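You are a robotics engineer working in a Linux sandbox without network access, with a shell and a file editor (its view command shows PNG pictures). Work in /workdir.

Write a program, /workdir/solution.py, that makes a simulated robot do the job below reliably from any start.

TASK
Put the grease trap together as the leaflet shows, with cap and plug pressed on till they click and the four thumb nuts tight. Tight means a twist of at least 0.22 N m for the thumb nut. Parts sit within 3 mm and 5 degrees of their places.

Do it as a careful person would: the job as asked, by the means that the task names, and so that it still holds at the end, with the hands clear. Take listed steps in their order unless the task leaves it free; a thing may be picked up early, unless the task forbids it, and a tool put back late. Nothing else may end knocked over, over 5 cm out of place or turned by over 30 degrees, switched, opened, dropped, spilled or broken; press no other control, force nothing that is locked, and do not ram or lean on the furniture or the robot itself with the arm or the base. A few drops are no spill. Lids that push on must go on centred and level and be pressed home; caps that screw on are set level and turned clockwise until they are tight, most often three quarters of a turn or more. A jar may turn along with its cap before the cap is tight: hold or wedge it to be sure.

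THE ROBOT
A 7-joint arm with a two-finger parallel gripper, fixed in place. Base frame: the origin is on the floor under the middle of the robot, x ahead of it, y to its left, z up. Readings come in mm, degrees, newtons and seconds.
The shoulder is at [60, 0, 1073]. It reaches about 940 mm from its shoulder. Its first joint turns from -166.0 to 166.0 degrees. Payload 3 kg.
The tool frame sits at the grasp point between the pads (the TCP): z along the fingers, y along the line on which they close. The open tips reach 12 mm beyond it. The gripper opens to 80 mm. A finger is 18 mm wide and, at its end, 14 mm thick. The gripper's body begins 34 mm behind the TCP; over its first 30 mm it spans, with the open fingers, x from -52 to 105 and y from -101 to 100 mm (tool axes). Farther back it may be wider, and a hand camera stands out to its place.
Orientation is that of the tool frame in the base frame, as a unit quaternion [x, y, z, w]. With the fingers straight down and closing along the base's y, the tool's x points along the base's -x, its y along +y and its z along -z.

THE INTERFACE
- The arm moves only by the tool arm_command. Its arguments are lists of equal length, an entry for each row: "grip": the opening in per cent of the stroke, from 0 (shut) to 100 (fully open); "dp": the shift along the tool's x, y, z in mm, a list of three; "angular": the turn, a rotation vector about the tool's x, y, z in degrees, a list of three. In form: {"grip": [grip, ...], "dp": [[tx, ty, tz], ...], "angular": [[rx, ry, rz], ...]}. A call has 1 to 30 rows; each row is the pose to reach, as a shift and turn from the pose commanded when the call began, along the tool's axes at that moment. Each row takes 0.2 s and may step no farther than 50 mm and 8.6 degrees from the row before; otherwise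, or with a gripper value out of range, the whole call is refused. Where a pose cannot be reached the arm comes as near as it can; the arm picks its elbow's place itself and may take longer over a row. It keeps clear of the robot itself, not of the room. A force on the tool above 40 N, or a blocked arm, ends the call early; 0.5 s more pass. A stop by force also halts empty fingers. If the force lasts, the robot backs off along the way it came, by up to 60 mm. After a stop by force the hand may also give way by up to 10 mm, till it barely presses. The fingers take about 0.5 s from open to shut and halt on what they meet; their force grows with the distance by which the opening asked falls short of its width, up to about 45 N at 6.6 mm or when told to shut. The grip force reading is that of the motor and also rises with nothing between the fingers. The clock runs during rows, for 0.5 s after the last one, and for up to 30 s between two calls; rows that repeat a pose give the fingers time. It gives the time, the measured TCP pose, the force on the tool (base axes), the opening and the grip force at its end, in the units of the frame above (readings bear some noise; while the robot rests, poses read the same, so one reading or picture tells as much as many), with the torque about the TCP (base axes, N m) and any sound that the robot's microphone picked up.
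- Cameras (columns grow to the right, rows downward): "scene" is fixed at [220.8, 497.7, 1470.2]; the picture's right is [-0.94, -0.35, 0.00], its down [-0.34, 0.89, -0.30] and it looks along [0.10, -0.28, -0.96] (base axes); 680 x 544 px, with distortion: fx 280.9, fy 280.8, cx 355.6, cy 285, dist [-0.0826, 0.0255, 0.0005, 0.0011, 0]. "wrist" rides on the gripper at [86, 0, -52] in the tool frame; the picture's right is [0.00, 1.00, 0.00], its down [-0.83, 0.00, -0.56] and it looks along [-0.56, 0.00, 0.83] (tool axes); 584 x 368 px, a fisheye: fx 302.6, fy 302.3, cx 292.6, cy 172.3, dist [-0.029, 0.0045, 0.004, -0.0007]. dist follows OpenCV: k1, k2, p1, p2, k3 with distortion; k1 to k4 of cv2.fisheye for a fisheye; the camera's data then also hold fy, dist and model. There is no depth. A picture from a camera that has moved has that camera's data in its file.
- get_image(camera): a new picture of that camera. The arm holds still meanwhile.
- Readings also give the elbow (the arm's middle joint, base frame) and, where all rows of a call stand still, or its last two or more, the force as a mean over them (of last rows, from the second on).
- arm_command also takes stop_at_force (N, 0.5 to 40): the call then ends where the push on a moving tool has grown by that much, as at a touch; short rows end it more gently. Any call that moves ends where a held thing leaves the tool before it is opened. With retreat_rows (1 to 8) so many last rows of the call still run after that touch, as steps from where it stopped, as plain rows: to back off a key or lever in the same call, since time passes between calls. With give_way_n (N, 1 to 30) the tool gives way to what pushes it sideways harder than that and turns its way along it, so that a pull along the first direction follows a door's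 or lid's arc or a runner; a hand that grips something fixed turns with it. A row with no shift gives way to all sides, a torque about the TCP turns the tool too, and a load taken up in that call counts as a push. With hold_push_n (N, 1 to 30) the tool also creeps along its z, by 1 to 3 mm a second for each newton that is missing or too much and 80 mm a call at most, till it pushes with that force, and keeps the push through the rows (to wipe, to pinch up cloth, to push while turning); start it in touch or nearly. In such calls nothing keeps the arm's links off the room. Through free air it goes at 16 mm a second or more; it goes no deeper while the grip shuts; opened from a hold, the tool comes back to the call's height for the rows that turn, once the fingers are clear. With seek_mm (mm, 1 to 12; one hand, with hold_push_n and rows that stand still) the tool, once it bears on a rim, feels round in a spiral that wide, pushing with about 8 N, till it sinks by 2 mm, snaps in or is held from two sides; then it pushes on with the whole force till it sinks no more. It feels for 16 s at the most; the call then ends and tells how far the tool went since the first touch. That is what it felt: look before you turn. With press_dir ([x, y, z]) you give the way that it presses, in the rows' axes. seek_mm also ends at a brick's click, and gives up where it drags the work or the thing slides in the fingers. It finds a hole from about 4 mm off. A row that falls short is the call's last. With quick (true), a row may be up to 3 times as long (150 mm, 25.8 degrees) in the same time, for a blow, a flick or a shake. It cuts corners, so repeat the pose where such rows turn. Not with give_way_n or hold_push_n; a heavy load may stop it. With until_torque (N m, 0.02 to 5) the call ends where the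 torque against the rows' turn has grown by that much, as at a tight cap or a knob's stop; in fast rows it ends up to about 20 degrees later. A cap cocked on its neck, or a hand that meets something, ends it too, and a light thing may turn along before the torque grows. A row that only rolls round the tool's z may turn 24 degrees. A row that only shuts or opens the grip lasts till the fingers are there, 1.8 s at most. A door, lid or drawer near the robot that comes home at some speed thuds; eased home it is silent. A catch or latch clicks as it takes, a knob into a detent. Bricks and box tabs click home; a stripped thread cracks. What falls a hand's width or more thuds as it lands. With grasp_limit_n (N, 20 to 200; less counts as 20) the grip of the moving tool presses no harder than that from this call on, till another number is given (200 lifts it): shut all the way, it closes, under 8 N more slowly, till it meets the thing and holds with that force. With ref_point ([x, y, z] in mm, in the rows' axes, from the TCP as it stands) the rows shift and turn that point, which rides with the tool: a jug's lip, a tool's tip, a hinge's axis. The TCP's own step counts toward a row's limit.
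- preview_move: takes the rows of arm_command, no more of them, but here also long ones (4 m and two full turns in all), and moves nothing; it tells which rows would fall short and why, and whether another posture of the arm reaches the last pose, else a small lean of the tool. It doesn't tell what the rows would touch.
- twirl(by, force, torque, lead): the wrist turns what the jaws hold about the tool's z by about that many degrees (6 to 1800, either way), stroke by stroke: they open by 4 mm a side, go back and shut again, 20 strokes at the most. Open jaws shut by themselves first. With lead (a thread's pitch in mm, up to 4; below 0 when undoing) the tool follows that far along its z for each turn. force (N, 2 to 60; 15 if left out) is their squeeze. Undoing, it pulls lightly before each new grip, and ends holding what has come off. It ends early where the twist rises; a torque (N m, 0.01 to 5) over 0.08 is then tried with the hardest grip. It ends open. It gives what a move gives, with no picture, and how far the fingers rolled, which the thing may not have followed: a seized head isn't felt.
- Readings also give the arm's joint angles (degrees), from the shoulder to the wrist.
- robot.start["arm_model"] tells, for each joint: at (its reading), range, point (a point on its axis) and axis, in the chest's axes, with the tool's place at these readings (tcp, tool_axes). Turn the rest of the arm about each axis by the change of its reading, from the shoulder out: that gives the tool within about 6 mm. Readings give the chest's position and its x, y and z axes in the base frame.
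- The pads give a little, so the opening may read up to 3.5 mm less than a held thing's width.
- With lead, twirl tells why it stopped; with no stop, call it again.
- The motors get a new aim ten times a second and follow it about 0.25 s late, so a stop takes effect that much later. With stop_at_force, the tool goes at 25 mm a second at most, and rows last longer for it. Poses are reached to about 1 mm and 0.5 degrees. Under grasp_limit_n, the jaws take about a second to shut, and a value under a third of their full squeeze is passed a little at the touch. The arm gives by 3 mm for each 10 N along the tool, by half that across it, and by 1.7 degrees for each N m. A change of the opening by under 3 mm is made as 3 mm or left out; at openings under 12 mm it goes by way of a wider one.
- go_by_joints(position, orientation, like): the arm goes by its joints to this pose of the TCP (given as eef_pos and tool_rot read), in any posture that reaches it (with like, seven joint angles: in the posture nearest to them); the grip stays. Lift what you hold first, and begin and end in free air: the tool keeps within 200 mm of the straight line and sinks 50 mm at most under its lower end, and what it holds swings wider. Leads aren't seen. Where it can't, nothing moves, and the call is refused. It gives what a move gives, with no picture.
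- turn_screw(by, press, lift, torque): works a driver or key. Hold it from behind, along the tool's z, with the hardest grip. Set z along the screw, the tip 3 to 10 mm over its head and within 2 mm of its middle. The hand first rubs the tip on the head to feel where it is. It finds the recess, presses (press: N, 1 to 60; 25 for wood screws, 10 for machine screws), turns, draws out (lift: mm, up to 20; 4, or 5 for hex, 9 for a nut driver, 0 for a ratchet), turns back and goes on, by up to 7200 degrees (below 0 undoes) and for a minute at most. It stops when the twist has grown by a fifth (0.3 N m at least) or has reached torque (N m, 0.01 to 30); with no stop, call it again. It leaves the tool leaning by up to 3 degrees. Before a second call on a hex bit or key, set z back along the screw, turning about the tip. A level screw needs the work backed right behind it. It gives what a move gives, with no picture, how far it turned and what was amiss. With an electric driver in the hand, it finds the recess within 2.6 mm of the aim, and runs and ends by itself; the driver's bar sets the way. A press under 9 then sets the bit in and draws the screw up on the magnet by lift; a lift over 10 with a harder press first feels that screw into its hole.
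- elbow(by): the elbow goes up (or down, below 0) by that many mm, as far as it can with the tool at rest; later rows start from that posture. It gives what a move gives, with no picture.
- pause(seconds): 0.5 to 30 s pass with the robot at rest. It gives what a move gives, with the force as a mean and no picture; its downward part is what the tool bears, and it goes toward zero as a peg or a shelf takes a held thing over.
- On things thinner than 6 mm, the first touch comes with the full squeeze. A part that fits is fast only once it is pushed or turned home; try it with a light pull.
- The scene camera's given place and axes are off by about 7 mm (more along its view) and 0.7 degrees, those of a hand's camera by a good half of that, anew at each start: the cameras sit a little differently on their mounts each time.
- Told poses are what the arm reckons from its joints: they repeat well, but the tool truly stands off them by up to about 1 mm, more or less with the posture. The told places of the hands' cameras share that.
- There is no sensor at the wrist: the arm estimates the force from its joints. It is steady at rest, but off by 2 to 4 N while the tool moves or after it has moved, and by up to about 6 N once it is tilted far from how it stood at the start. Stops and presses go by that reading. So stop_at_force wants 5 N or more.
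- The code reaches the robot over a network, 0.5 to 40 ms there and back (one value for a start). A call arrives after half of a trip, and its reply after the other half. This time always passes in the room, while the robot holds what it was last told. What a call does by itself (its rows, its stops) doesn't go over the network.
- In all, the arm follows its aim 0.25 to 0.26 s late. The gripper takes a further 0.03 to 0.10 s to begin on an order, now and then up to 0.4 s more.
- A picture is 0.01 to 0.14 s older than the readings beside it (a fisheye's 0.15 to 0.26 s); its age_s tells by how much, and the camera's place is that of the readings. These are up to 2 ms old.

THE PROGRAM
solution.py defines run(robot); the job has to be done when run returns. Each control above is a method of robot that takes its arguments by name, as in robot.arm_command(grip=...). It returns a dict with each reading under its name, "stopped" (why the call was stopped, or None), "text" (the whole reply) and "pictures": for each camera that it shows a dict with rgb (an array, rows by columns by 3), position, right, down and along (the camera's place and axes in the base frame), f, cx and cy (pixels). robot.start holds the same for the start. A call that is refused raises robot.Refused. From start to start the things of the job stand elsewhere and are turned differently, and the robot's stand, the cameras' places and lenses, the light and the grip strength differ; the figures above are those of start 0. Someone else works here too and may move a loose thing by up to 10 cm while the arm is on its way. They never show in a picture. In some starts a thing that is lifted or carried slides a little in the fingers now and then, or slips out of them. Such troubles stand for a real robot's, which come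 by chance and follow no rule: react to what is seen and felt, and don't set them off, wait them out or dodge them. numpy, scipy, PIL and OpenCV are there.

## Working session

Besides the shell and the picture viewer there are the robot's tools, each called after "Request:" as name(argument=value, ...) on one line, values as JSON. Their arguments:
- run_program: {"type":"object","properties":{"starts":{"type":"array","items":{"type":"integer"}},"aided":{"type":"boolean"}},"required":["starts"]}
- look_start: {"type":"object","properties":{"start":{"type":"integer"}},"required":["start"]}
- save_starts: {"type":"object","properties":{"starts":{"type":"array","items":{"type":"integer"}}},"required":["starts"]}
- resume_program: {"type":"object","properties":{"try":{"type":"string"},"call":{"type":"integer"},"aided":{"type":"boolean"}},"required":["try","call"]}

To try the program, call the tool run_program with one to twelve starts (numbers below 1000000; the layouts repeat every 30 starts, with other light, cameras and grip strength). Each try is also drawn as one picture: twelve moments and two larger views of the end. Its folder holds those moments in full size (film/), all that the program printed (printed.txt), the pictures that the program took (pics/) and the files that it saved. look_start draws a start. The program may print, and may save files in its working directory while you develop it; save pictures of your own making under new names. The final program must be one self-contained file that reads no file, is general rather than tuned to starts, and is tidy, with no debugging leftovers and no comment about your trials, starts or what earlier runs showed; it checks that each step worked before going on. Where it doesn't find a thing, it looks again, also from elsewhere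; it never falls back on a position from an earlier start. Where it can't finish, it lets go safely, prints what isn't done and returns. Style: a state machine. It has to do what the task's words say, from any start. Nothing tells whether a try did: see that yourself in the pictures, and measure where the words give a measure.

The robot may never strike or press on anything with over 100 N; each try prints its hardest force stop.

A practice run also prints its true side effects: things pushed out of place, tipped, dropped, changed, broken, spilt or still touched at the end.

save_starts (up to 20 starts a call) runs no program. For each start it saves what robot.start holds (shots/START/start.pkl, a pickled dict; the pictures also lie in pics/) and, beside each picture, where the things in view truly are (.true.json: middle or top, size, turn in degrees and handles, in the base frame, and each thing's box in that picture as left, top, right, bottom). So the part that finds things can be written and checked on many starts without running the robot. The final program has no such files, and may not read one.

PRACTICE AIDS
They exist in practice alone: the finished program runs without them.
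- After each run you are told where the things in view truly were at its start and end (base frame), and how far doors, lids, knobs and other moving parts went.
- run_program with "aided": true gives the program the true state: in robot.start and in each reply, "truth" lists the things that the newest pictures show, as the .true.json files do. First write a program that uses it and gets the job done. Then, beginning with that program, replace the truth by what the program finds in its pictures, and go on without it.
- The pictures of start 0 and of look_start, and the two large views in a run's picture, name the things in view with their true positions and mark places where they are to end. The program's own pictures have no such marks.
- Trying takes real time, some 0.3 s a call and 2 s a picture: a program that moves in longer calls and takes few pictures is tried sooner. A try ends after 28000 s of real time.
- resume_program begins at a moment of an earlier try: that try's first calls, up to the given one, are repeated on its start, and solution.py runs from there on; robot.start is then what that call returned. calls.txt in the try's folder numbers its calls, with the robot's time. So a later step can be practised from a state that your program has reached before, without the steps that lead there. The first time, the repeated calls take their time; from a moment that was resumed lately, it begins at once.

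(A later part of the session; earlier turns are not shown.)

```bash
cd /workdir && cat src/c_find.py
```

```text
# ---------------------------------------------------------------- what the things look like
# Each thing has its frame in the middle of its foot, x along its length. The trap's and the lid's x point to OUT.

RIM_X, RIM_Y, RIM_Z = 134.6, 79.65, 152.5
FLOOR_Z, LEDGE_Z, STUD_Z = 8.0, 66.0, 176.0
SOCKET = np.array([99.2, 0.0, 38.0])
STUDS = [(x, y) for x in (-80.0, 80.0) for y in (-98.0, 98.0)]
LID_Z, LID_TOP, PLUG_X = 152.0, 5.0, -88.0


def knob_edges(eye, radius, low, top, signal, lobes=0, depth=0.0, count=36):
    """The outline of an upright knob: its lower edge on the eye's side, its upper edge beyond."""
    angle = np.radians((np.arange(count) + 0.5) * 360 / count)[:, None]
    out = np.hstack([np.cos(angle), np.sin(angle), 0 * angle])
    size = radius - depth * (1 - np.cos(lobes * angle)) / 2
    along = unit(np.cross(UP, out) * size - out * depth * lobes * np.sin(lobes * angle) / 2)
    points, normal = out * size, np.cross(along, UP)
    points[:, 2] = np.where(((eye - points) * normal).sum(1) > 0, low, top)
    return [Edge(points, along, normal, signal)]


def flank_edges(eye, centre, radius, low, top, signal, kind, weight=1.0, spacing=5.0):
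    """The two sides of an upright cylinder."""
    edges = []
    for side in (-1, 1):
        swing = np.degrees(np.arccos(radius / max(apart(eye, centre), radius)))
        out = yawed(bearing(eye[:2] - centre[:2]) + side * swing)[:, 0]
        foot = at_height(centre, 0.0) + out * radius
        edges.append(line_edge(foot + UP * low, foot + UP * top, out, signal, kind, weight, spacing))
    return edges


def rim_edges(eye):
    return frame_edges((0, 0, RIM_Z), RIM_X, RIM_Y, "light", "ridge", margin=6.0)


def empty_trap_edges(eye):
    crossing = SOCKET + (eye - SOCKET) * (RIM_Z - SOCKET[2]) / (eye[2] - SOCKET[2])
    if abs(crossing[0]) > RIM_X - 20 or abs(crossing[1]) > RIM_Y - 20:
        return rim_edges(eye)
    return rim_edges(eye) + [arc_edge(SOCKET, 22.9, "blue", middle=bearing(SOCKET - eye), span=170, count=20),
                             arc_edge(SOCKET, 18.6, "blue", middle=bearing(eye - SOCKET), span=150, count=16, hole=True)]


def lid_edges(eye):
    edges = frame_edges((0, 0, LID_TOP), 139.1, 111.1, "light", "jumps", margin=14.0, spacing=7.0)
    edges += [arc_edge((x * 127.1, y * 99.1, LID_TOP), 12.0, "light", "jumps", middle=bearing((x, y)), span=90, count=4)
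              for x in (-1, 1) for y in (-1, 1)]
    edges += frame_edges((-118.2, -45, LID_TOP), 15.0, 9.2, "red", margin=1.0, spacing=3.0)
    edges += frame_edges((112.0, -45, LID_TOP), 18.0, 9.2, "blue", margin=1.0, spacing=3.0)
    return edges


def bare_lid_edges(eye):
    holes = [arc_edge((x, y, LID_TOP), 4.5, "dark", count=10) for x, y in STUDS]
    return lid_edges(eye) + holes + [arc_edge((PLUG_X, 0, LID_TOP), 12.4, "dark", count=14)]


def plate_edges(eye, colour):
    edges = block_edges(eye, (-77.2, -2.1, 22.0), (77.2, 2.1, 139.0), colour, spacing=6.0)
    if abs(eye[1]) < 8 and abs(eye[0]) > 79:
        end = np.sign(eye[0])
        edges += [line_edge((77.2 * end, -1, 0), (77.2 * end, 1, 0), (end, 0, -1), colour, weight=3.0),
                  line_edge((77 * end, -1, 139), (77 * end, 1, 139), (end, 0, 1), colour, "jumps", 2.0)]
    return edges


def basket_edges(eye):
    return (frame_edges((0, 0, 51.0), 73.0, 35.4, "light", "ridge", 0.5, margin=4.0)
            + block_edges(eye, (-24.4, -5.6, 54.2), (24.4, 5.6, 77.4), "red", spacing=2.5))


def pipe_edges(eye):
    return ([arc_edge((0, 0, 118), 18.0, "light", count=28), arc_edge((0, 0, 118), 14.45, "light", count=28, hole=True),
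             arc_edge((0, 0, 0), 18.0, "light", "jumps", middle=bearing(eye), span=130, count=10)]
            + flank_edges(eye, np.zeros(3), 18.0, 6.0, 112.0, "light", "jumps", spacing=10.0))


def washer_edges(eye):
    outline = knob_edges(eye, 13.1, 0.0, 9.0, "light", count=28)[0]
    outline.kind = "jumps"
    return [outline, arc_edge((0, 0, 9), 4.4, "light", count=12, hole=True),
            arc_edge((0, 0, 9), 12.8, "light", middle=bearing(eye), span=130, count=10)]


def hub_edges(eye):
    """The brass hub under a nut's knob, which shows against any background while the nut is held."""
    return [arc_edge((0, 0, 0), 8.2, "yellow", middle=bearing(eye), span=150, count=20)]


def nut_edges(eye):
    edges = knob_edges(eye, 16.7, 12.3, 26.0, "dark", 6, 3.2, 48)
    if apart(eye, (0, 0)) > 0.75 * eye[2]:
        edges.append(arc_edge((0, 0, 0), 8.2, "yellow", middle=bearing(eye), span=70, count=8))
    return edges


# ---------------------------------------------------------------- spotting things in a picture


def from_above(view, name, z, fineness=190):
    """The signal on a level, as seen from straight above: the picture, its points, and their spacing."""
    height = view.eye[2] - z
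    step = max(1.0, height / fineness)
    middle = view.eye + unit(at_height(view.axes[:, 2], 0.0)) * 0.6 * height
    line = np.arange(-1.25 * height, 1.25 * height, step)
    points = np.stack(np.broadcast_arrays(middle[0] + line[None], middle[1] + line[:, None], z), -1)
    return view.read(name, points).astype(np.float32), points, step


def peaks(score, least, spacing, count):
    tops = np.argwhere((score >= cv2.dilate(score, np.ones((spacing, spacing)))) & (score > least))
    return sorted(map(tuple, tops), key=lambda at: -score[at])[:count]


def spot_rings(view, z, signal, rings):
    """Places on a level that look like these rings, given as (outer radius, value), with the likeness."""
    image, points, step = from_above(view, signal, z)
    shown = np.isfinite(image).astype(np.float32)
    if signal in ("light", "dark"):
        image = np.sign(image) * np.log(np.abs(image) + 12)
    image = np.nan_to_num(image - np.nanmean(image))
    half = int(rings[-1][0] / step)
    radius = np.hypot(*np.mgrid[-half:half + 1, -half:half + 1]) * step
    window = (radius <= rings[-1][0]).astype(np.float32)
    window /= window.sum()
    pattern = np.select([radius <= outer for outer, _ in rings], [value for _, value in rings]).astype(np.float32)
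    share = cv2.filter2D(shown, -1, window)

    def mean(picture, kernel=1.0):
        return cv2.filter2D(picture, -1, kernel * window) / np.maximum(share, 0.1)

    level, model = mean(image), mean(shown, pattern)
    spread = (np.abs(mean(image ** 2) - level ** 2) + 0.05 ** 2) * (np.abs(mean(shown, pattern ** 2) - model ** 2) + 1e-4)
    score = (mean(image, pattern) - level * model) / np.sqrt(spread) * np.clip(5 * share - 3.3, 0, 1)
    return [(standing(*points[at][:2]), float(score[at])) for at in peaks(score, 0.42, half | 1, 10)]


def patches(view, colour, z):
    """The outlines of the patches of a colour, laid on a level."""
    mask = ((view.signal("is " + colour) > 0.5) & (view.clear > 0)).astype(np.uint8)
    outlines = [c[:, 0] for c in cv2.findContours(mask, cv2.RETR_EXTERNAL, cv2.CHAIN_APPROX_NONE)[0] if len(c) > 12]
    return [view.on_level(c, z)[:, :2].astype(np.float32) for c in outlines if view.rays(c)[:, 2].max() < -0.25]


def sides(outline, tolerance):
    corner = cv2.approxPolyDP(cv2.convexHull(outline), tolerance, True)[:, 0].astype(float)
    return sorted(zip(corner, np.roll(corner, 1, 0)), key=lambda side: -apart(*side))


def spot_plate(view, z, colour):
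    guesses = []
    for outline in patches(view, colour, z + 139):
        for a, b in [side for side in sides(outline, 3.5) if 125 < apart(*side) < 300][:4]:
            for end, way in ((a, unit(b - a)), (b, unit(a - b))):
                guesses.append((standing(*(end + 77 * way), bearing(way)), 1.0))
    return guesses


def spot_basket(view, z):
    return [(standing(*cv2.minAreaRect(outline)[0], bearing(a - b)), 1.0) for outline in patches(view, "red", z + 67)
            if 350 < cv2.contourArea(outline) < 3200 for a, b in sides(outline, 2.0)[:3]]


def spot_lid(view, z):
    red, blue = ([np.array(cv2.minAreaRect(outline)[0]) for outline in patches(view, colour, z + LID_TOP)
                  if 200 < cv2.contourArea(cv2.convexHull(outline)) < 1100] for colour in ("red", "blue"))
    return [(standing(*((a + b) / 2 + yawed(bearing(b - a))[:2, :2] @ [3.1, 45.0]), bearing(b - a)), 1.0)
            for a in red for b in blue if abs(apart(a, b) - 230) < 14]


def spot_rim(view, z):
    """The rectangles of the rim's size that have the most thin bright line along their sides."""
    image, points, step = from_above(view, "light", z + RIM_Z, 110)
    shown = cv2.erode(np.isfinite(image).astype(np.uint8), np.ones((7, 7)))
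    line = np.clip(cv2.morphologyEx(np.nan_to_num(image), cv2.MORPH_TOPHAT, np.ones((4, 4))) / 14, 0, 1)
    line = np.where(shown, cv2.dilate(line, np.ones((2, 2))), 0.25).astype(np.float32)
    size, long, short = len(line), round(RIM_X / step), round(RIM_Y / step)
    found = []
    for yaw in np.arange(0.0, 180.0, 1.5):
        turning = cv2.getRotationMatrix2D((size / 2, size / 2), yaw, 1.0)
        turned = cv2.warpAffine(line, turning, (size, size))
        rows, columns = cv2.blur(turned, (2 * long, 1)), cv2.blur(turned, (1, 2 * short))
        score = np.roll(rows, short, 0) * np.roll(rows, -short, 0) * np.roll(columns, long, 1) * np.roll(columns, -long, 1)
        _, best, _, at = cv2.minMaxLoc(score)
        column, row = cv2.invertAffineTransform(turning) @ [*at, 1.0]
        found.append((best, standing(*(points[0, 0, :2] + step * np.array([column, row])), yaw)))
    return [(pose, 1.0) for _, pose in sorted(found, key=lambda f: -f[0])[:4]]


# ---------------------------------------------------------------- the kinds of thing


def ring(radius, heights, centre=(0.0, 0.0)):
    angle = np.linspace(0, 2 * np.pi, int(radius) + 3, endpoint=False)
    return np.array([[centre[0] + radius * np.cos(a), centre[1] + radius * np.sin(a), z] for a in angle for z in heights])


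def fence(half_x, half_y, heights, centre=(0.0, 0.0)):
    flat = np.vstack([edge.points for edge in frame_edges((*centre, 0), half_x, half_y, "", margin=-2.0, spacing=7.0)])
    return np.vstack([flat + UP * z for z in heights])


@dataclass(eq=False)
class Kind:
    name: str
    edges: object            # its outline, as seen from a place
    spot: object             # guesses of its pose in a picture
    body: np.ndarray         # points on its surface
    period: float            # the turn after which it is the same again; 0 if it is round
    width: float = 0.0       # between the jaws
    hold: float = 0.0        # the TCP's height over its foot
    floor: float = 2.0       # the height over its foot that the finger tips must stay above
    leeway: float = 0.0      # how far along its length it may be taken off its middle
    foot: float = TABLE      # the height at which it waits
    count: int = 1

    def __post_init__(self):
        self.extent = np.array([at_height(self.body.min(0), 0.0), self.body.max(0)])
        self.size, self.height = np.hypot(*self.extent[1, :2]), self.extent[1, 2]


def plate(name, colour):
    return Kind(name, lambda eye: plate_edges(eye, colour), lambda view, z: spot_plate(view, z, colour),
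                fence(77, 2, np.linspace(7, 139, 12)), 180, 4.0, 131.0, leeway=45.0, foot=TABLE + 8)


def knob(name, colour, radius, low, top, hold):
    return Kind(name, lambda eye: knob_edges(eye, radius, low, top - 0.5, colour),
                lambda view, z: spot_rings(view, z + top - 7, "is " + colour, [(radius + 2, 1), (radius + 11, 0)]),
                ring(radius + 1, (low, top - 8, top)), 0, 2 * radius + 2, hold, low + 2)


STUD_POINTS = np.vstack([ring(4, (158, 167, STUD_Z), stud) for stud in STUDS])
TRAP = Kind("trap", rim_edges, spot_rim, np.vstack(
    [fence(RIM_X + 1.5, RIM_Y + 1.5, np.linspace(8, 152, 13)), STUD_POINTS]
    + [fence(16, 14, (152,), stud) for stud in STUDS]
    + [fence(14, 27, np.linspace(72, 132, 6), (x, 0)) for x in (-150, 150)]), 180)
SCREEN, WEIR, SCUM = plate("screen plate", "green"), plate("weir plate", "yellow"), plate("scum plate", "blue")
PLATES = SCREEN, WEIR, SCUM
BASKET = Kind("basket", basket_edges, spot_basket,
              np.vstack([fence(74, 37, (15, 27, 39, 51)), fence(24, 6, (66, 78))]), 180, 12.0, 77.0, 56.0, 10.0)
PIPE = Kind("dip pipe", pipe_edges, lambda view, z: spot_rings(view, z + 118, "light", [(14.4, 0), (18, 1), (22, 0)]),
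            ring(18, np.linspace(10, 118, 10)), 0, 36.0, 120.0)
CAP, PLUG = knob("cap", "blue", 19.0, 9.4, 26.0, 29.0), knob("plug", "orange", 18.2, 7.5, 24.0, 26.0)
LID = Kind("lid", bare_lid_edges, spot_lid,
           np.vstack([fence(139, 111, (LID_TOP,)), fence(39, 8, (20, 33))]), 360, 16.0, 23.0, 7.0, 12.0)
WASHER = Kind("washer", washer_edges, lambda view, z: spot_rings(view, z + 9, "light", [(4.4, 0.4), (13, 1), (19, 0)]),
              ring(13, (9,)), 0, 26.0, 13.7, 1.7, count=4)
NUT = Kind("thumb nut", nut_edges, lambda view, z: spot_rings(view, z + 20, "dark", [(16, 1), (25, 0)]),
           ring(18, (14, 26)), 0, 36.0, 23.0, count=4)
PRESSED = PIPE, CAP, PLUG
PARTS = [SCREEN, WEIR, SCUM, BASKET, PIPE, CAP, LID, PLUG, WASHER, NUT]


def with_lobes(view, pose):
    """A nut's pose, turned so that the lobes lie as the picture shows them."""
    angle = bearing(-carry(inverse(pose), view.eye)) + np.arange(-117.5, 120, 5.0)
    dark = view.read("dark", carry(pose, [yawed(a)[:, 0] * 15.3 + UP * 26 for a in angle])[None])[0]
    dark = np.nan_to_num(dark - np.median(np.append(dark[np.isfinite(dark)], 0.0)))
    return pose[0], pose[1] @ yawed(np.degrees(np.angle((dark * np.exp(6j * np.radians(angle))).sum())) / 6)


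def fit_part(kind, view, guess, shift, rise=0.0, lean=0.0, reaches=(7, 4, 2.5)):
    if kind is NUT:
        guess = with_lobes(view, guess)
    spin = 10.0 if kind is NUT else (shift / 2 if kind.period else 0.0)
    return Fit([view], kind.edges, guess, (shift, shift, rise, lean, lean, spin), reaches)


def sightings(kind, view, z=None, slack=0.0):
    """Things of a kind that a picture shows standing on a level, give or take the slack: (pose, score), the best first."""
    z = kind.foot if z is None else z
    seen = []
    for guess, likeness in kind.spot(view, z):
        if apart(guess[0], SHOULDER) < 1000:
            fit = fit_part(kind, view, (at_height(guess[0], z), guess[1]), 6.0, slack, slack / 8)
            seen.append((fit.pose, fit.support * likeness * min(1.0, fit.shown / 0.7)))
    kept = []
    for pose, score in sorted(seen, key=lambda s: -s[1]):
        if score > 0.3 and all(apart(pose[0], other[0]) > (60 if kind.period else 20) for other, _ in kept):
            kept.append((pose, score))
    return kept
```

```bash
cd /workdir && cat src/d_arm.py src/e_plan.py
```

```text
# ---------------------------------------------------------------- the arm

SHOULDER = np.array([60.0, 0.0, 1073.0])
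FINGERS_DOWN = np.diag([-1.0, 1.0, -1.0])
UPPER_ARM, FOREARM = 326.6, 392.8
WRIST_BACK, WRIST_SIDE = 207.0, 88.0    # from the TCP to the point where the wrist joints cross
WRIST_NEAR, WRIST_FAR = 215.0, 716.5    # how far from the shoulder that point can be
SPIN_RANGE = (-113.0, 203.0)            # the hand's heading, counted from straight outwards
STROKE = 80.0
SHORT = "out of reach"                  # what a reply says of a row that fell short


def hand_axes(heading, pitch=0.0, roll=0.0):
    """Fingers down, the camera looking towards heading; pitch swings the tips that way, roll to its left."""
    return yawed(heading) @ turn([roll, 0, 0]) @ turn([0, -pitch, 0]) @ FINGERS_DOWN


def azimuth(p):
    return bearing(p - SHOULDER)


def wrist_distance(pose):
    back = pose[0] - WRIST_BACK * pose[1][:, 2] - SHOULDER
    along = back @ pose[1][:, 2]
    return float(np.hypot(along, np.sqrt(max(back @ back - along ** 2, 0.0)) - WRIST_SIDE))


def to_polar(pose):
    """A pose as azimuth, radius, height, spin and lean, in which a straight line is a good way to go."""
    angle = azimuth(pose[0])
    axes = yawed(-angle) @ pose[1] @ FINGERS_DOWN
    hinge = np.cross(UP, axes[:, 2])
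    size = np.linalg.norm(hinge)
    lean = hinge * np.degrees(np.arctan2(size, axes[2, 2])) / max(size, 1e-9)
    spin = wrap(bearing((turn(-lean) @ axes)[:, 0]), -135.0)
    return np.array([angle, apart(pose[0], SHOULDER), pose[0][2], spin, lean[0], lean[1]])


def from_polar(c):
    p = at_height(SHOULDER, c[2]) + yawed(c[0])[:, 0] * c[1]
    return p, yawed(c[0]) @ turn([c[4], c[5], 0.0]) @ yawed(c[3]) @ FINGERS_DOWN


def in_reach(pose):
    return WRIST_NEAR <= wrist_distance(pose) <= WRIST_FAR and SPIN_RANGE[0] <= to_polar(pose)[3] <= SPIN_RANGE[1]


def drawn_in(pose, limit=WRIST_FAR):
    """The pose, brought just as much nearer to the robot as the arm's length asks for."""
    for _ in range(6):
        excess = wrist_distance(pose) - limit
        if excess <= 0:
            break
        pose = shifted(pose, -yawed(azimuth(pose[0]))[:, 0] * (excess + 0.05))
    return pose


def in_steps(way, step, step_angle):
    """Poses along way(0..1), easing in and out, no farther apart than the steps."""
    for count in range(1, 400):
        share = np.arange(count + 1) / count
        if count > 3:
            share = 0.4 * share + 0.3 * (1 - np.cos(np.pi * share))
        poses = [way(s) for s in share]
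        if all(np.linalg.norm(b[0] - a[0]) <= step and np.trace(a[1].T @ b[1]) >= 1 + 2 * np.cos(np.radians(step_angle))
               for a, b in zip(poses, poses[1:])):
            break
    return poses[1:]


def straight(a, b, step=40.0, step_angle=8.0):
    swing = rotvec(a[1].T @ b[1])
    return in_steps(lambda s: (a[0] + (b[0] - a[0]) * s, a[1] @ turn(swing * s)), step, step_angle)


def round_the_robot(a, b, step=45.0):
    first, last = to_polar(a), to_polar(b)
    return in_steps(lambda s: drawn_in(from_polar(first + (last - first) * s)) if 0 < s < 1 else (b if s else a), step, 8.2)


class Slipped(Exception):
    """What the jaws held has left them."""


class Arm:
    """Sends poses in the base frame as rows, and keeps track of the pose that is commanded."""

    def __init__(self, robot):
        self.robot = robot
        self.sounds = []
        self.gap = STROKE
        self.least_opening = 0.0     # shut jaws that read less have lost what they held
        self.read(robot.start)
        self.aim = self.pose

    def read(self, reply):
        self.reply = reply
        self.pose = np.array(reply["eef_pos"], float), Rotation.from_quat(reply["tool_rot"]).as_matrix()
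        self.twist = reply["wrist_torque"][2]
        self.opening = reply["opening"]
        self.sounds += [str(reply["heard"])] if reply.get("heard") else []
        return reply

    def send(self, poses, **options):
        """Goes through the poses; tells why it didn't get to the last one, or None."""
        for first in range(0, len(poses), 30):
            rows = poses[first:first + 30]
            origin, axes = self.aim
            reply = self.read(self.robot.arm_command(
                grip=[100.0 * self.gap / STROKE] * len(rows),
                dp=[(axes.T @ (p - origin)).tolist() for p, _ in rows],
                angular=[rotvec(axes.T @ r).tolist() for _, r in rows], **options))
            stopped = reply["stopped"] or (SHORT if SHORT in reply["text"] else None)
            self.aim = self.pose if stopped or "hold_push_n" in options else rows[-1]
            if self.least_opening and not self.gap and (self.opening < self.least_opening or "left the tool" in str(stopped)):
                raise Slipped
            if stopped:
                return stopped
        return None

    def straighten(self, height):
        """Brings an elbow that has wandered off to a side back over the arm's line, at a height; tells if it did."""
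        joints = self.reply["joint angles"]
        if abs(joints[2]) < 20:
            return False
        self.line(drawn_in(shifted(self.aim, UP * max(height - self.aim[0][2], 0.0))))
        angle, _, _, spin, _, _ = to_polar(self.aim)
        like = [angle, joints[1] * np.cos(np.radians(joints[2])), 0.0, joints[3], 0.0, joints[5], -spin]
        try:
            self.read(self.robot.go_by_joints(position=self.aim[0].tolist(), like=like,
                                              orientation=Rotation.from_matrix(self.aim[1]).as_quat().tolist()))
        except self.robot.Refused:
            self.aim = self.pose
        return True

    def line(self, pose, step=40.0, **options):
        return self.send(straight(self.aim, pose, step), **options)

    def along(self, poses, step, **options):
        """Goes through the poses in rows no longer than the step."""
        rows = []
        for a, b in zip([self.aim] + poses, poses):
            swing = rotvec(a[1].T @ b[1])
            count = int(max(np.linalg.norm(b[0] - a[0]) / step, np.linalg.norm(swing) / 8.0)) + 1
            rows += [(a[0] + (b[0] - a[0]) * k / count, a[1] @ turn(swing * k / count)) for k in range(1, count + 1)]
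        return self.send(rows + rows[-1:], **options)

    def grip(self, gap):
        self.gap = gap
        self.send([self.aim])

    def travel(self, pose, height, step=45.0):
        """Up to the height, round the robot, and down to the pose."""
        lift = drawn_in(shifted(self.aim, UP * max(height - self.aim[0][2], 0.0)))
        above = drawn_in(shifted(pose, UP * max(height - pose[0][2], 0.0)))
        poses = []
        for a, b, way in ((self.aim, lift, straight), (lift, above, round_the_robot), (above, pose, straight)):
            if np.linalg.norm(a[0] - b[0]) > 0.2 or not np.allclose(a[1], b[1], atol=2e-3):
                poses += way(a, b, step)
        return self.send(poses + [pose] * 2)

# ---------------------------------------------------------------- the leaflet


@dataclass(eq=False)
class Step:
    kind: Kind
    seat: tuple              # where the part's foot belongs, in the trap's frame
    yaw: float = 0.0
    early: float = 0.0       # how far over its seat the part may stand before it is pressed or screwed home
    tilt: float = 0.0        # how far it may be tilted on its way in

    @property
    def hover(self):
        """How far over its seat the part is clear of the whole trap."""
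        return STUD_Z + 19 - self.seat[2]

    def target(self, trap, yaw=0.0):
        return compose(trap, (np.array(self.seat, float), yawed(self.yaw + yaw)))


def leaflet(trap):
    """The steps in their order; of the studs, the farthest comes first, while there is most choice of parts."""
    studs = sorted(STUDS, key=lambda stud: -apart(carry(trap, (*stud, 0)), SHOULDER))
    return [Step(SCREEN, (-46.3, 0, FLOOR_Z), 90), Step(WEIR, (6.2, 0, FLOOR_Z), 90), Step(SCUM, (57.8, 0, FLOOR_Z), 90),
            Step(BASKET, (-92.7, 0, LEDGE_Z), 90, tilt=6.0), Step(PIPE, (SOCKET[0], 0, FLOOR_Z), early=20.0),
            Step(CAP, (SOCKET[0], 0, 117.0), early=4.0), Step(LID, (0, 0, LID_Z)), Step(PLUG, (PLUG_X, 0, 149.5), early=2.0),
            *[Step(WASHER, (*stud, 157.0)) for stud in studs], *[Step(NUT, (*stud, 166.0), early=7.3) for stud in studs]]


# ---------------------------------------------------------------- where the loose things are


@dataclass(eq=False)
class Thing:
    kind: Kind
    pose: tuple
    belief: float = 0.0      # grows with each sighting, fades when it should have been seen
    distance: float = 1e4    # from the camera when its pose was measured
    visits: int = 0

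    def covers(self, point):
        local = carry(inverse(self.pose), point)
        return bool(np.all(np.abs(local[:2]) < self.kind.extent[1, :2]))


class Bench:
    def __init__(self):
        self.things = []
        self.wanted = {kind: kind.count for kind in PARTS}
        self.trap = None
        self.assembly = TRAP.body
        self.rack = np.zeros((0, 3))
        self.vacant = []

    def likely(self, kind, spare=0):
        ranked = sorted((t for t in self.things if t.kind is kind), key=lambda t: -t.belief)
        return ranked[:self.wanted[kind] + spare] if self.wanted[kind] else []

    def obstacles(self, but=None):
        things = [t for kind in PARTS for t in self.likely(kind, 1) if t is not but and t.belief > 0.2]
        rack = [] if but and but.kind in PLATES else [self.rack]
        return np.vstack([carry(self.trap, self.assembly), *rack, *(carry(t.pose, t.kind.body) for t in things)])

    def in_sight(self, view, thing):
        top = thing.pose[0] + UP * thing.kind.height
        way, length = unit(top - view.eye), np.linalg.norm(top - view.eye)
        if way[2] > -0.6 or not view.shows(view.project(carry(thing.pose, thing.kind.body))).all():
            return False
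        offset = self.obstacles(thing) - view.eye
        return not np.any((offset @ way < length) & (np.linalg.norm(np.cross(offset, way), axis=1) < 20))

    def note(self, view, kinds=None):
        """Takes in what a picture shows of the parts that are still wanted; returns the things seen."""
        seen = []
        for kind in kinds or [kind for kind in PARTS if self.wanted[kind]]:
            for pose, score in sightings(kind, view):
                same = [t for t in self.things if t.kind is kind and apart(t.pose[0], pose[0]) < 14]
                thing = same[0] if same else Thing(kind, pose)
                self.things += [] if same else [thing]
                thing.belief = min(thing.belief + score - 0.25, 1.5)
                distance = np.linalg.norm(pose[0] - view.eye) / score
                if distance < 1.3 * thing.distance:
                    thing.pose, thing.distance = pose, distance
                seen.append(thing)
            for thing in self.things:
                if thing.kind is kind and thing not in seen and self.in_sight(view, thing):
                    thing.belief = 0.5 * thing.belief - 0.05
        hosts = [t for kind in (LID, BASKET) for t in self.likely(kind) if t.belief > 0.5]
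        self.things = [t for t in self.things if t.belief > 0 and not any(h is not t and h.covers(t.pose[0]) for h in hosts)
                       and np.any(np.abs(carry(inverse(self.trap), t.pose[0])[:2]) > (RIM_X, RIM_Y))]
        return [t for t in seen if t in self.things]

    def taken(self, thing):
        self.things = [t for t in self.things if t is not thing and apart(t.pose[0], thing.pose[0]) > 20]
        if thing.kind in PLATES:
            self.rack = np.vstack([self.rack, carry(thing.pose, fence(86, 22, (0, 20)))])
        else:
            self.vacant.append(thing.pose[0])

    def fitted(self, step):
        self.wanted[step.kind] -= 1
        self.assembly = np.vstack([self.assembly, carry(step.target(standing(0, 0, z=0)), step.kind.body)])


# ---------------------------------------------------------------- planning grasps

ROOMY = 12.0                 # clearance beyond which more is no better
OVER_ALL = TABLE + 205.0     # nothing of the job reaches this high
HOPELESS, DETOUR = 300.0, 40.0    # costs: of what can't be done, and of setting a part down on the way
SPINS = np.arange(-95.0, 190.0, 5.0)
JAW_PLAY = 12.0             # how much wider than a part the jaws open for it


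def hand_boxes(gap):
    """The gripper and its camera as boxes (low corner, high corner) in the tool's frame."""
    boxes = [((-26, -103, -126), (26, 103, -34)), ((-52, -19, -98), (105, 19, -39)), ((-33, -35, -110), (33, 35, -45)),
             ((-45, -45, -200), (45, 45, -105)), ((-26, -92, -150), (26, 0, -126))]
    for thick, back, front in ((15, -4, 12), (21, -20, -4), (27, -34, -20)):
        boxes += [((-10, gap / 2, back), (10, gap / 2 + thick, front)), ((-10, -gap / 2 - thick, back), (10, -gap / 2, front))]
    return np.array(boxes, float)


BODY_CORNERS = np.vstack([corners(*box) for box in hand_boxes(0)[:2]])


def box_distance(boxes, pose, points):
    """How far the nearest point is from boxes that stand at a pose; below zero if it is inside."""
    local = carry(inverse(pose), points).T
    beyond = np.abs(local[:, None] - boxes.mean(1).T[..., None]) - np.ptp(boxes, axis=1).T[..., None] / 2
    deepest = beyond.max(0).min(initial=ROOMY)
    return deepest if deepest < 0 else np.sqrt((np.maximum(beyond, 0) ** 2).sum(0).min(initial=ROOMY ** 2))


def forearm_distance(pose, points):
    """How far the nearest point is from the wrist and the forearm, which stands out to its left."""
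    down = pose[1][:, 2]
    back = pose[0] - WRIST_BACK * down
    left = unit(np.cross(down, SHOULDER - back))
    inward = np.cross(left, down)
    wrist = back + WRIST_SIDE * inward
    span = np.linalg.norm(SHOULDER - wrist)
    rise = np.degrees(np.arccos(min((FOREARM ** 2 + span ** 2 - UPPER_ARM ** 2) / (2 * FOREARM * span), 1.0))) + 10
    forearm = turn(left * rise) @ unit(SHOULDER - wrist)
    offset = points[points[:, 2] > min(back[2], wrist[2]) - 110] - wrist
    beside, least = offset @ left, ROOMY
    flat = offset - beside[:, None] * left
    for way, length, right_end, left_end in ((forearm, 200, 20, 138), (-inward, WRIST_SIDE, -56, 56)):
        radial = np.linalg.norm(flat - np.clip(flat @ way, 0, length)[:, None] * way, axis=1) - 54
        beyond = np.array([radial, np.maximum(right_end - beside, beside - left_end)])
        least = np.where(beyond.max(0) < 0, beyond.max(0), np.hypot(*np.maximum(beyond, 0))).min(initial=least)
    tube = offset - np.clip(offset @ forearm, 120, 380)[:, None] * forearm
    return min(least, np.linalg.norm(tube, axis=1).min(initial=1e3) - 60)


def clearance(poses, gap, points, kind=None, held=None):
    """The least distance between the points and the hand, the wrist and what is held, over these poses."""
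    boxes = hand_boxes(gap)
    least = min(ROOMY, carry(poses[0], BODY_CORNERS)[:, 2].min() - TABLE)
    spread = np.hypot(*(points - poses[0][0]).T[:2])
    for pose in poses:
        drift = apart(pose[0], poses[0][0])
        if held:
            part = compose(pose, held)
            near = points[(spread < drift + kind.size + 70) & (points[:, 2] > part[0][2] - 40)]
            least = min(least, box_distance(kind.extent[None], part, near))
        near = points[(spread < drift + 190) & (points[:, 2] > pose[0][2] - 30)]
        least = min(least, box_distance(boxes, pose, near))
        least = min(least, forearm_distance(pose, points))
        if least < -8:
            break
    return least


def crowding(room):
    return (ROOMY - room) ** 2 / 8 + (60.0 if room < 1.5 else 0.0)


def strain(pose):
    """A cost for standing at the end of the arm's reach or of the wrist's turn."""
    if not in_reach(pose):
        return HOPELESS
    spin = to_polar(pose)[3]
    return 0.3 * max(wrist_distance(pose) - 700, 0.0) + 0.01 * abs(spin - 10) + 0.5 * max(abs(spin - 45) - 145, 0.0)


@dataclass
class Grasp:
    thing: Thing
    turn: float              # the hand's heading, counted from the thing's x if it has one
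    pitch: float = 0.0
    roll: float = 0.0
    offset: float = 0.0
    slant: float = 0.0       # 0 if the way in and out is upright, 1 if it runs along the fingers
    swerve: float = 0.0      # how much that way leads to the hand's left
    aside: bool = False      # the thing has to be set down and taken again before it can be fitted

    def height(self):
        kind, lean = self.thing.kind, np.radians([self.pitch, self.roll])
        dip = 12 * np.cos(lean).prod() + np.abs(np.sin(lean)) @ [9.0, (kind.width + JAW_PLAY) / 2 + 15]
        return max(kind.hold, kind.floor + dip)

    def pose(self, aligned=False):
        """The hand's pose; aligned leaves out the roll, which the thing follows once it is gripped."""
        heading = self.turn + (bearing(self.thing.pose[1][:, 0]) if self.thing.kind.period else 0.0)
        return (self.thing.pose[0] + yawed(heading) @ [self.offset, 0.0, self.height()],
                hand_axes(heading, self.pitch, 0.0 if aligned else self.roll))

    def held(self):
        """The thing's pose in the tool's frame; a round one counts as turned like the hand."""
        place, axes = self.thing.pose
        return compose(inverse(self.pose(aligned=True)), (place, axes if self.thing.kind.period else yawed(self.turn)))

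    def way_out(self, low=0.0, high=None):
        """The hand's poses from one height over the grasp to another, by default till all is cleared."""
        place, axes = self.pose()
        high = OVER_ALL - self.thing.pose[0][2] if high is None else high
        drift = self.slant * (axes[:, 2] / axes[2, 2] - UP) + self.swerve * at_height(axes[:, 1], 0.0)
        return [drawn_in((place + UP * rise + drift * max(rise - 10, 0.0), axes))
                for rise in np.linspace(low, high, int((high - low) / 18) + 2)]

    def room(self, way, points):
        return clearance(way, self.thing.kind.width + JAW_PLAY, points, self.thing.kind, self.held())


def hand_at(step, trap, held, yaw, over=0.0):
    """The hand's pose when the part is so far over its seat, tilted no more than the arm's length asks for."""
    place, axes = shifted(step.target(trap, yaw), UP * over)
    for tilt in np.arange(0.0, step.tilt + 0.1, 0.5):
        pose = compose((place, turn(-tilt * yawed(azimuth(place))[:, 1]) @ axes), inverse(held))
        if wrist_distance(pose) < WRIST_FAR - 3:
            break
    return pose


def longest_run(flags):
    best, first = (0, 0), 0
    for k, flag in enumerate(flags):
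        first = first if flag else k + 1
        best = max(best, (first, k + 1), key=lambda run: run[1] - run[0])
    return best


def plan_placing(step, bench, held, earlier=None):
    """The cost of setting a part that is held like this, and the turns about its seat to use, the first one first."""
    kind, points = step.kind, carry(bench.trap, bench.assembly[bench.assembly[:, 2] > step.seat[2] + 1])
    seat = step.target(bench.trap)
    yaws = np.arange(0, 360, kind.period) if kind.period else azimuth(seat[0]) + SPINS[::-1] - bearing(seat[1][:, 0])
    costs = np.zeros(len(yaws))
    for k, yaw in enumerate(yaws):
        way = [hand_at(step, bench.trap, held, yaw, step.early + over) for over in (0, 15, 30)]
        cost = max(strain(way[0]), strain(hand_at(step, bench.trap, held, yaw, step.hover)))
        costs[k] = cost + crowding(clearance(way, kind.width + JAW_PLAY, points)) if cost < HOPELESS else cost
    if kind is not NUT:
        best = np.argmin(costs + (0.0 if earlier is None else 0.1 * np.abs(wrap(yaws - earlier))))
        return costs[best], yaws[[best]]
    first, last = longest_run(costs < 40)
    return (np.mean(costs[first:last]) + 300 / (last - first), yaws[first:last]) if last - first > 10 else (HOPELESS, yaws)


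def best_grasp(bench, things, leans, further_cost):
    """The cheapest of the grasps with these leans, (cost, pitch, roll, offset), and a clear way; or None."""
    least, best = HOPELESS, None
    obstacles = {thing: bench.obstacles(thing) for thing in things}
    for lean_cost, *lean in sorted(leans):
        for thing in things if lean_cost < least else []:
            turns = (0.0, 180.0) if thing.kind.period else azimuth(thing.pose[0]) + np.arange(-100, 201, 10)
            for cost, turn_ in sorted((lean_cost + strain(Grasp(thing, t, *lean).pose()), t) for t in turns):
                grasp = Grasp(thing, turn_, *lean)
                if cost >= least:
                    break
                cost += further_cost(grasp) + 10 * max(1.0 - thing.belief, 0.0)
                bound = cost + crowding(grasp.room([grasp.pose()], obstacles[thing]))
                for slant, swerve in [(s, w) for w in (0, 0.3, -0.3) for s in ((0, 1) if any(lean[:2]) else (0,))]:
                    grasp = Grasp(thing, turn_, *lean, slant, swerve)
                    way = grasp.way_out() if bound < least - 0.5 else []
                    if way and all(wrist_distance(pose) >= WRIST_NEAR for pose in way):
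                        total = cost + crowding(grasp.room(way, obstacles[thing])) + 10 * abs(swerve)
                        least, best = (total, grasp) if total < least else (least, best)
    return best


def plan_grasp(step, bench, things):
    """The best way to take one of these things so that it can be set in its place, if need be by way of the bench."""
    kind, known = step.kind, {}

    def placing_cost(grasp):
        key = grasp.pitch, grasp.roll, grasp.offset, grasp.turn if kind.period else 0
        if key not in known:
            own_room = box_distance(hand_boxes(0)[:2], inverse(grasp.held()), kind.body)
            overlap = kind.height + 12 - grasp.height() - kind.width / 2 * abs(np.sin(np.radians(grasp.roll)))
            askew = grasp.roll and not kind.period
            cost = HOPELESS if askew else plan_placing(step, bench, grasp.held())[0]
            aside = not kind.period and cost > DETOUR
            known[key] = crowding(own_room) + (HOPELESS if grasp.roll and overlap < 5 else DETOUR if aside else cost), aside
        return known[key]

    offsets = np.linspace(-kind.leeway, kind.leeway, 7) if kind.leeway else [0.0]
    leans = [(0.5 * abs(p) + 1.5 * abs(r) + 6 * abs(o) / max(kind.leeway, 1), p, r, o)
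             for p in range(-44, 29, 4) for r in range(-18, 19, 3) for o in offsets]
    best = best_grasp(bench, things, leans, lambda grasp: placing_cost(grasp)[0])
    return best and replace(best, aside=placing_cost(best)[1])


def plan_set_down(bench, grasp):
    """Where to put down what is held: a round part on the roomiest place that has come free, others where they were."""
    if grasp.thing.kind.period:
        return grasp
    places = [Thing(grasp.thing.kind, standing(*place[:2]), 1.0) for place in bench.vacant]

    def narrowness(other):
        return max(crowding(np.hypot(*(bench.obstacles() - other.thing.pose[0]).T[:2]).min() / 10), strain(
            (other.pose()[0], hand_axes(azimuth(other.thing.pose[0])))) / 10)

    return best_grasp(bench, places, [(0.0, grasp.pitch, 0.0, 0.0)], narrowness) or grasp


def plan_press(step, bench, gap):
    """The hand's pose when its finger tips rest on the part and that is home."""
    top = step.target(bench.trap)[0] + UP * step.kind.height
    points = carry(bench.trap, bench.assembly)
    options = []
    for pitch in (0.0, 4.0, 8.0, 12.0):
        for spin in SPINS[::2]:
            axes = hand_axes(azimuth(top) + spin, pitch)
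            pose = top - 12 * axes[:, 2] + UP * 9 * np.sin(np.radians(pitch)), axes
            options.append((pitch + strain(pose) + crowding(clearance([pose], gap, points)), pose))
    return min(options, key=lambda option: option[0])[1]


# ---------------------------------------------------------------- screwing a nut down

THREAD_PITCH = 1.25
FREE_RUN, FULL_RUN = 1750.0, 2450.0    # a nut comes down after turning by an angle between these
TIGHT = 0.42                 # N m; well over the 0.22 asked for, as the torque is only estimated


class Thread:
    """Turns a held nut down its stud in strokes, between the first and the last of the given angles."""

    def __init__(self, arm, held, angles, seat_height):
        self.arm, self.held, self.seat_height = arm, held, seat_height
        self.first, self.last = angles[0], angles[-1]
        self.foot, self.angle = at_height(compose(arm.pose, held)[0], seat_height + 6.8), self.first
        self.turned = 0.0
        self.idle = [arm.twist]      # torque readings while the nut runs freely

    def swing(self, angle, step, **options):
        """Turns the hand about the stud; with the jaws shut it follows the thread."""
        lead = 0.0 if self.arm.gap else THREAD_PITCH / 360

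        def foot(a):
            return at_height(self.foot, max(self.foot[2] + lead * (a - self.angle), self.seat_height))

        angles = np.linspace(self.angle, angle, int(np.ceil(abs(angle - self.angle) / step)) + 1)[1:]
        poses = [compose((foot(a), yawed(a)), inverse(self.held)) for a in (*angles, angle)]
        stopped = self.arm.send(poses, quick=step > 8, **options)
        if stopped:
            angle += wrap(bearing(compose(self.arm.pose, self.held)[1][:, 0]) - angle, -60.0 if angle < self.angle else -300.0)
        self.turned += (self.angle - angle) * (lead > 0)
        self.foot, self.angle = foot(angle), angle
        return stopped

    def regrip(self, angle):
        self.arm.grip(NUT.width + JAW_PLAY)
        self.swing(angle, 22.0)
        self.arm.grip(0.0)

    def load(self):
        return self.arm.twist - np.median(self.idle)

    def stroke(self):
        """Turns on; tells whether the nut seems to have come down."""
        if self.angle - self.last < 10:
            self.regrip(self.first)
        if self.turned < FREE_RUN - 10:
            stopped = self.swing(max(self.angle + self.turned - FREE_RUN, self.last), 15.0 if self.turned else 8.0, until_torque=0.6)
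            self.idle += [] if stopped else [self.arm.twist]
            return bool(stopped)
        stopped = self.swing(max(self.angle - 140, self.last), 5.0, until_torque=0.5)
        return bool(stopped) or self.load() > 0.2 or self.turned > FULL_RUN

    def proves_tight(self):
        """Turns on in small steps till the torque is surely high enough, or the pads slip on a tight nut."""
        loads = []
        while len(loads) < 24:
            if self.angle - self.last < (3 if loads else 30):
                self.regrip(self.first)
            self.swing(self.angle - 3, 3.0)
            loads.append(self.load())
            if len(loads) >= 3 and np.mean(loads[-3:]) > TIGHT:
                return True
            if len(loads) == 5 and np.mean(loads) < 0.1:
                return False
        return np.convolve(loads, np.full(6, 1 / 6), "valid").max() > 0.33

    def undo(self):
        while self.turned > 1:
            if self.first - self.angle < 10:
                self.regrip(self.last)
            self.swing(self.first, 8.0)
```

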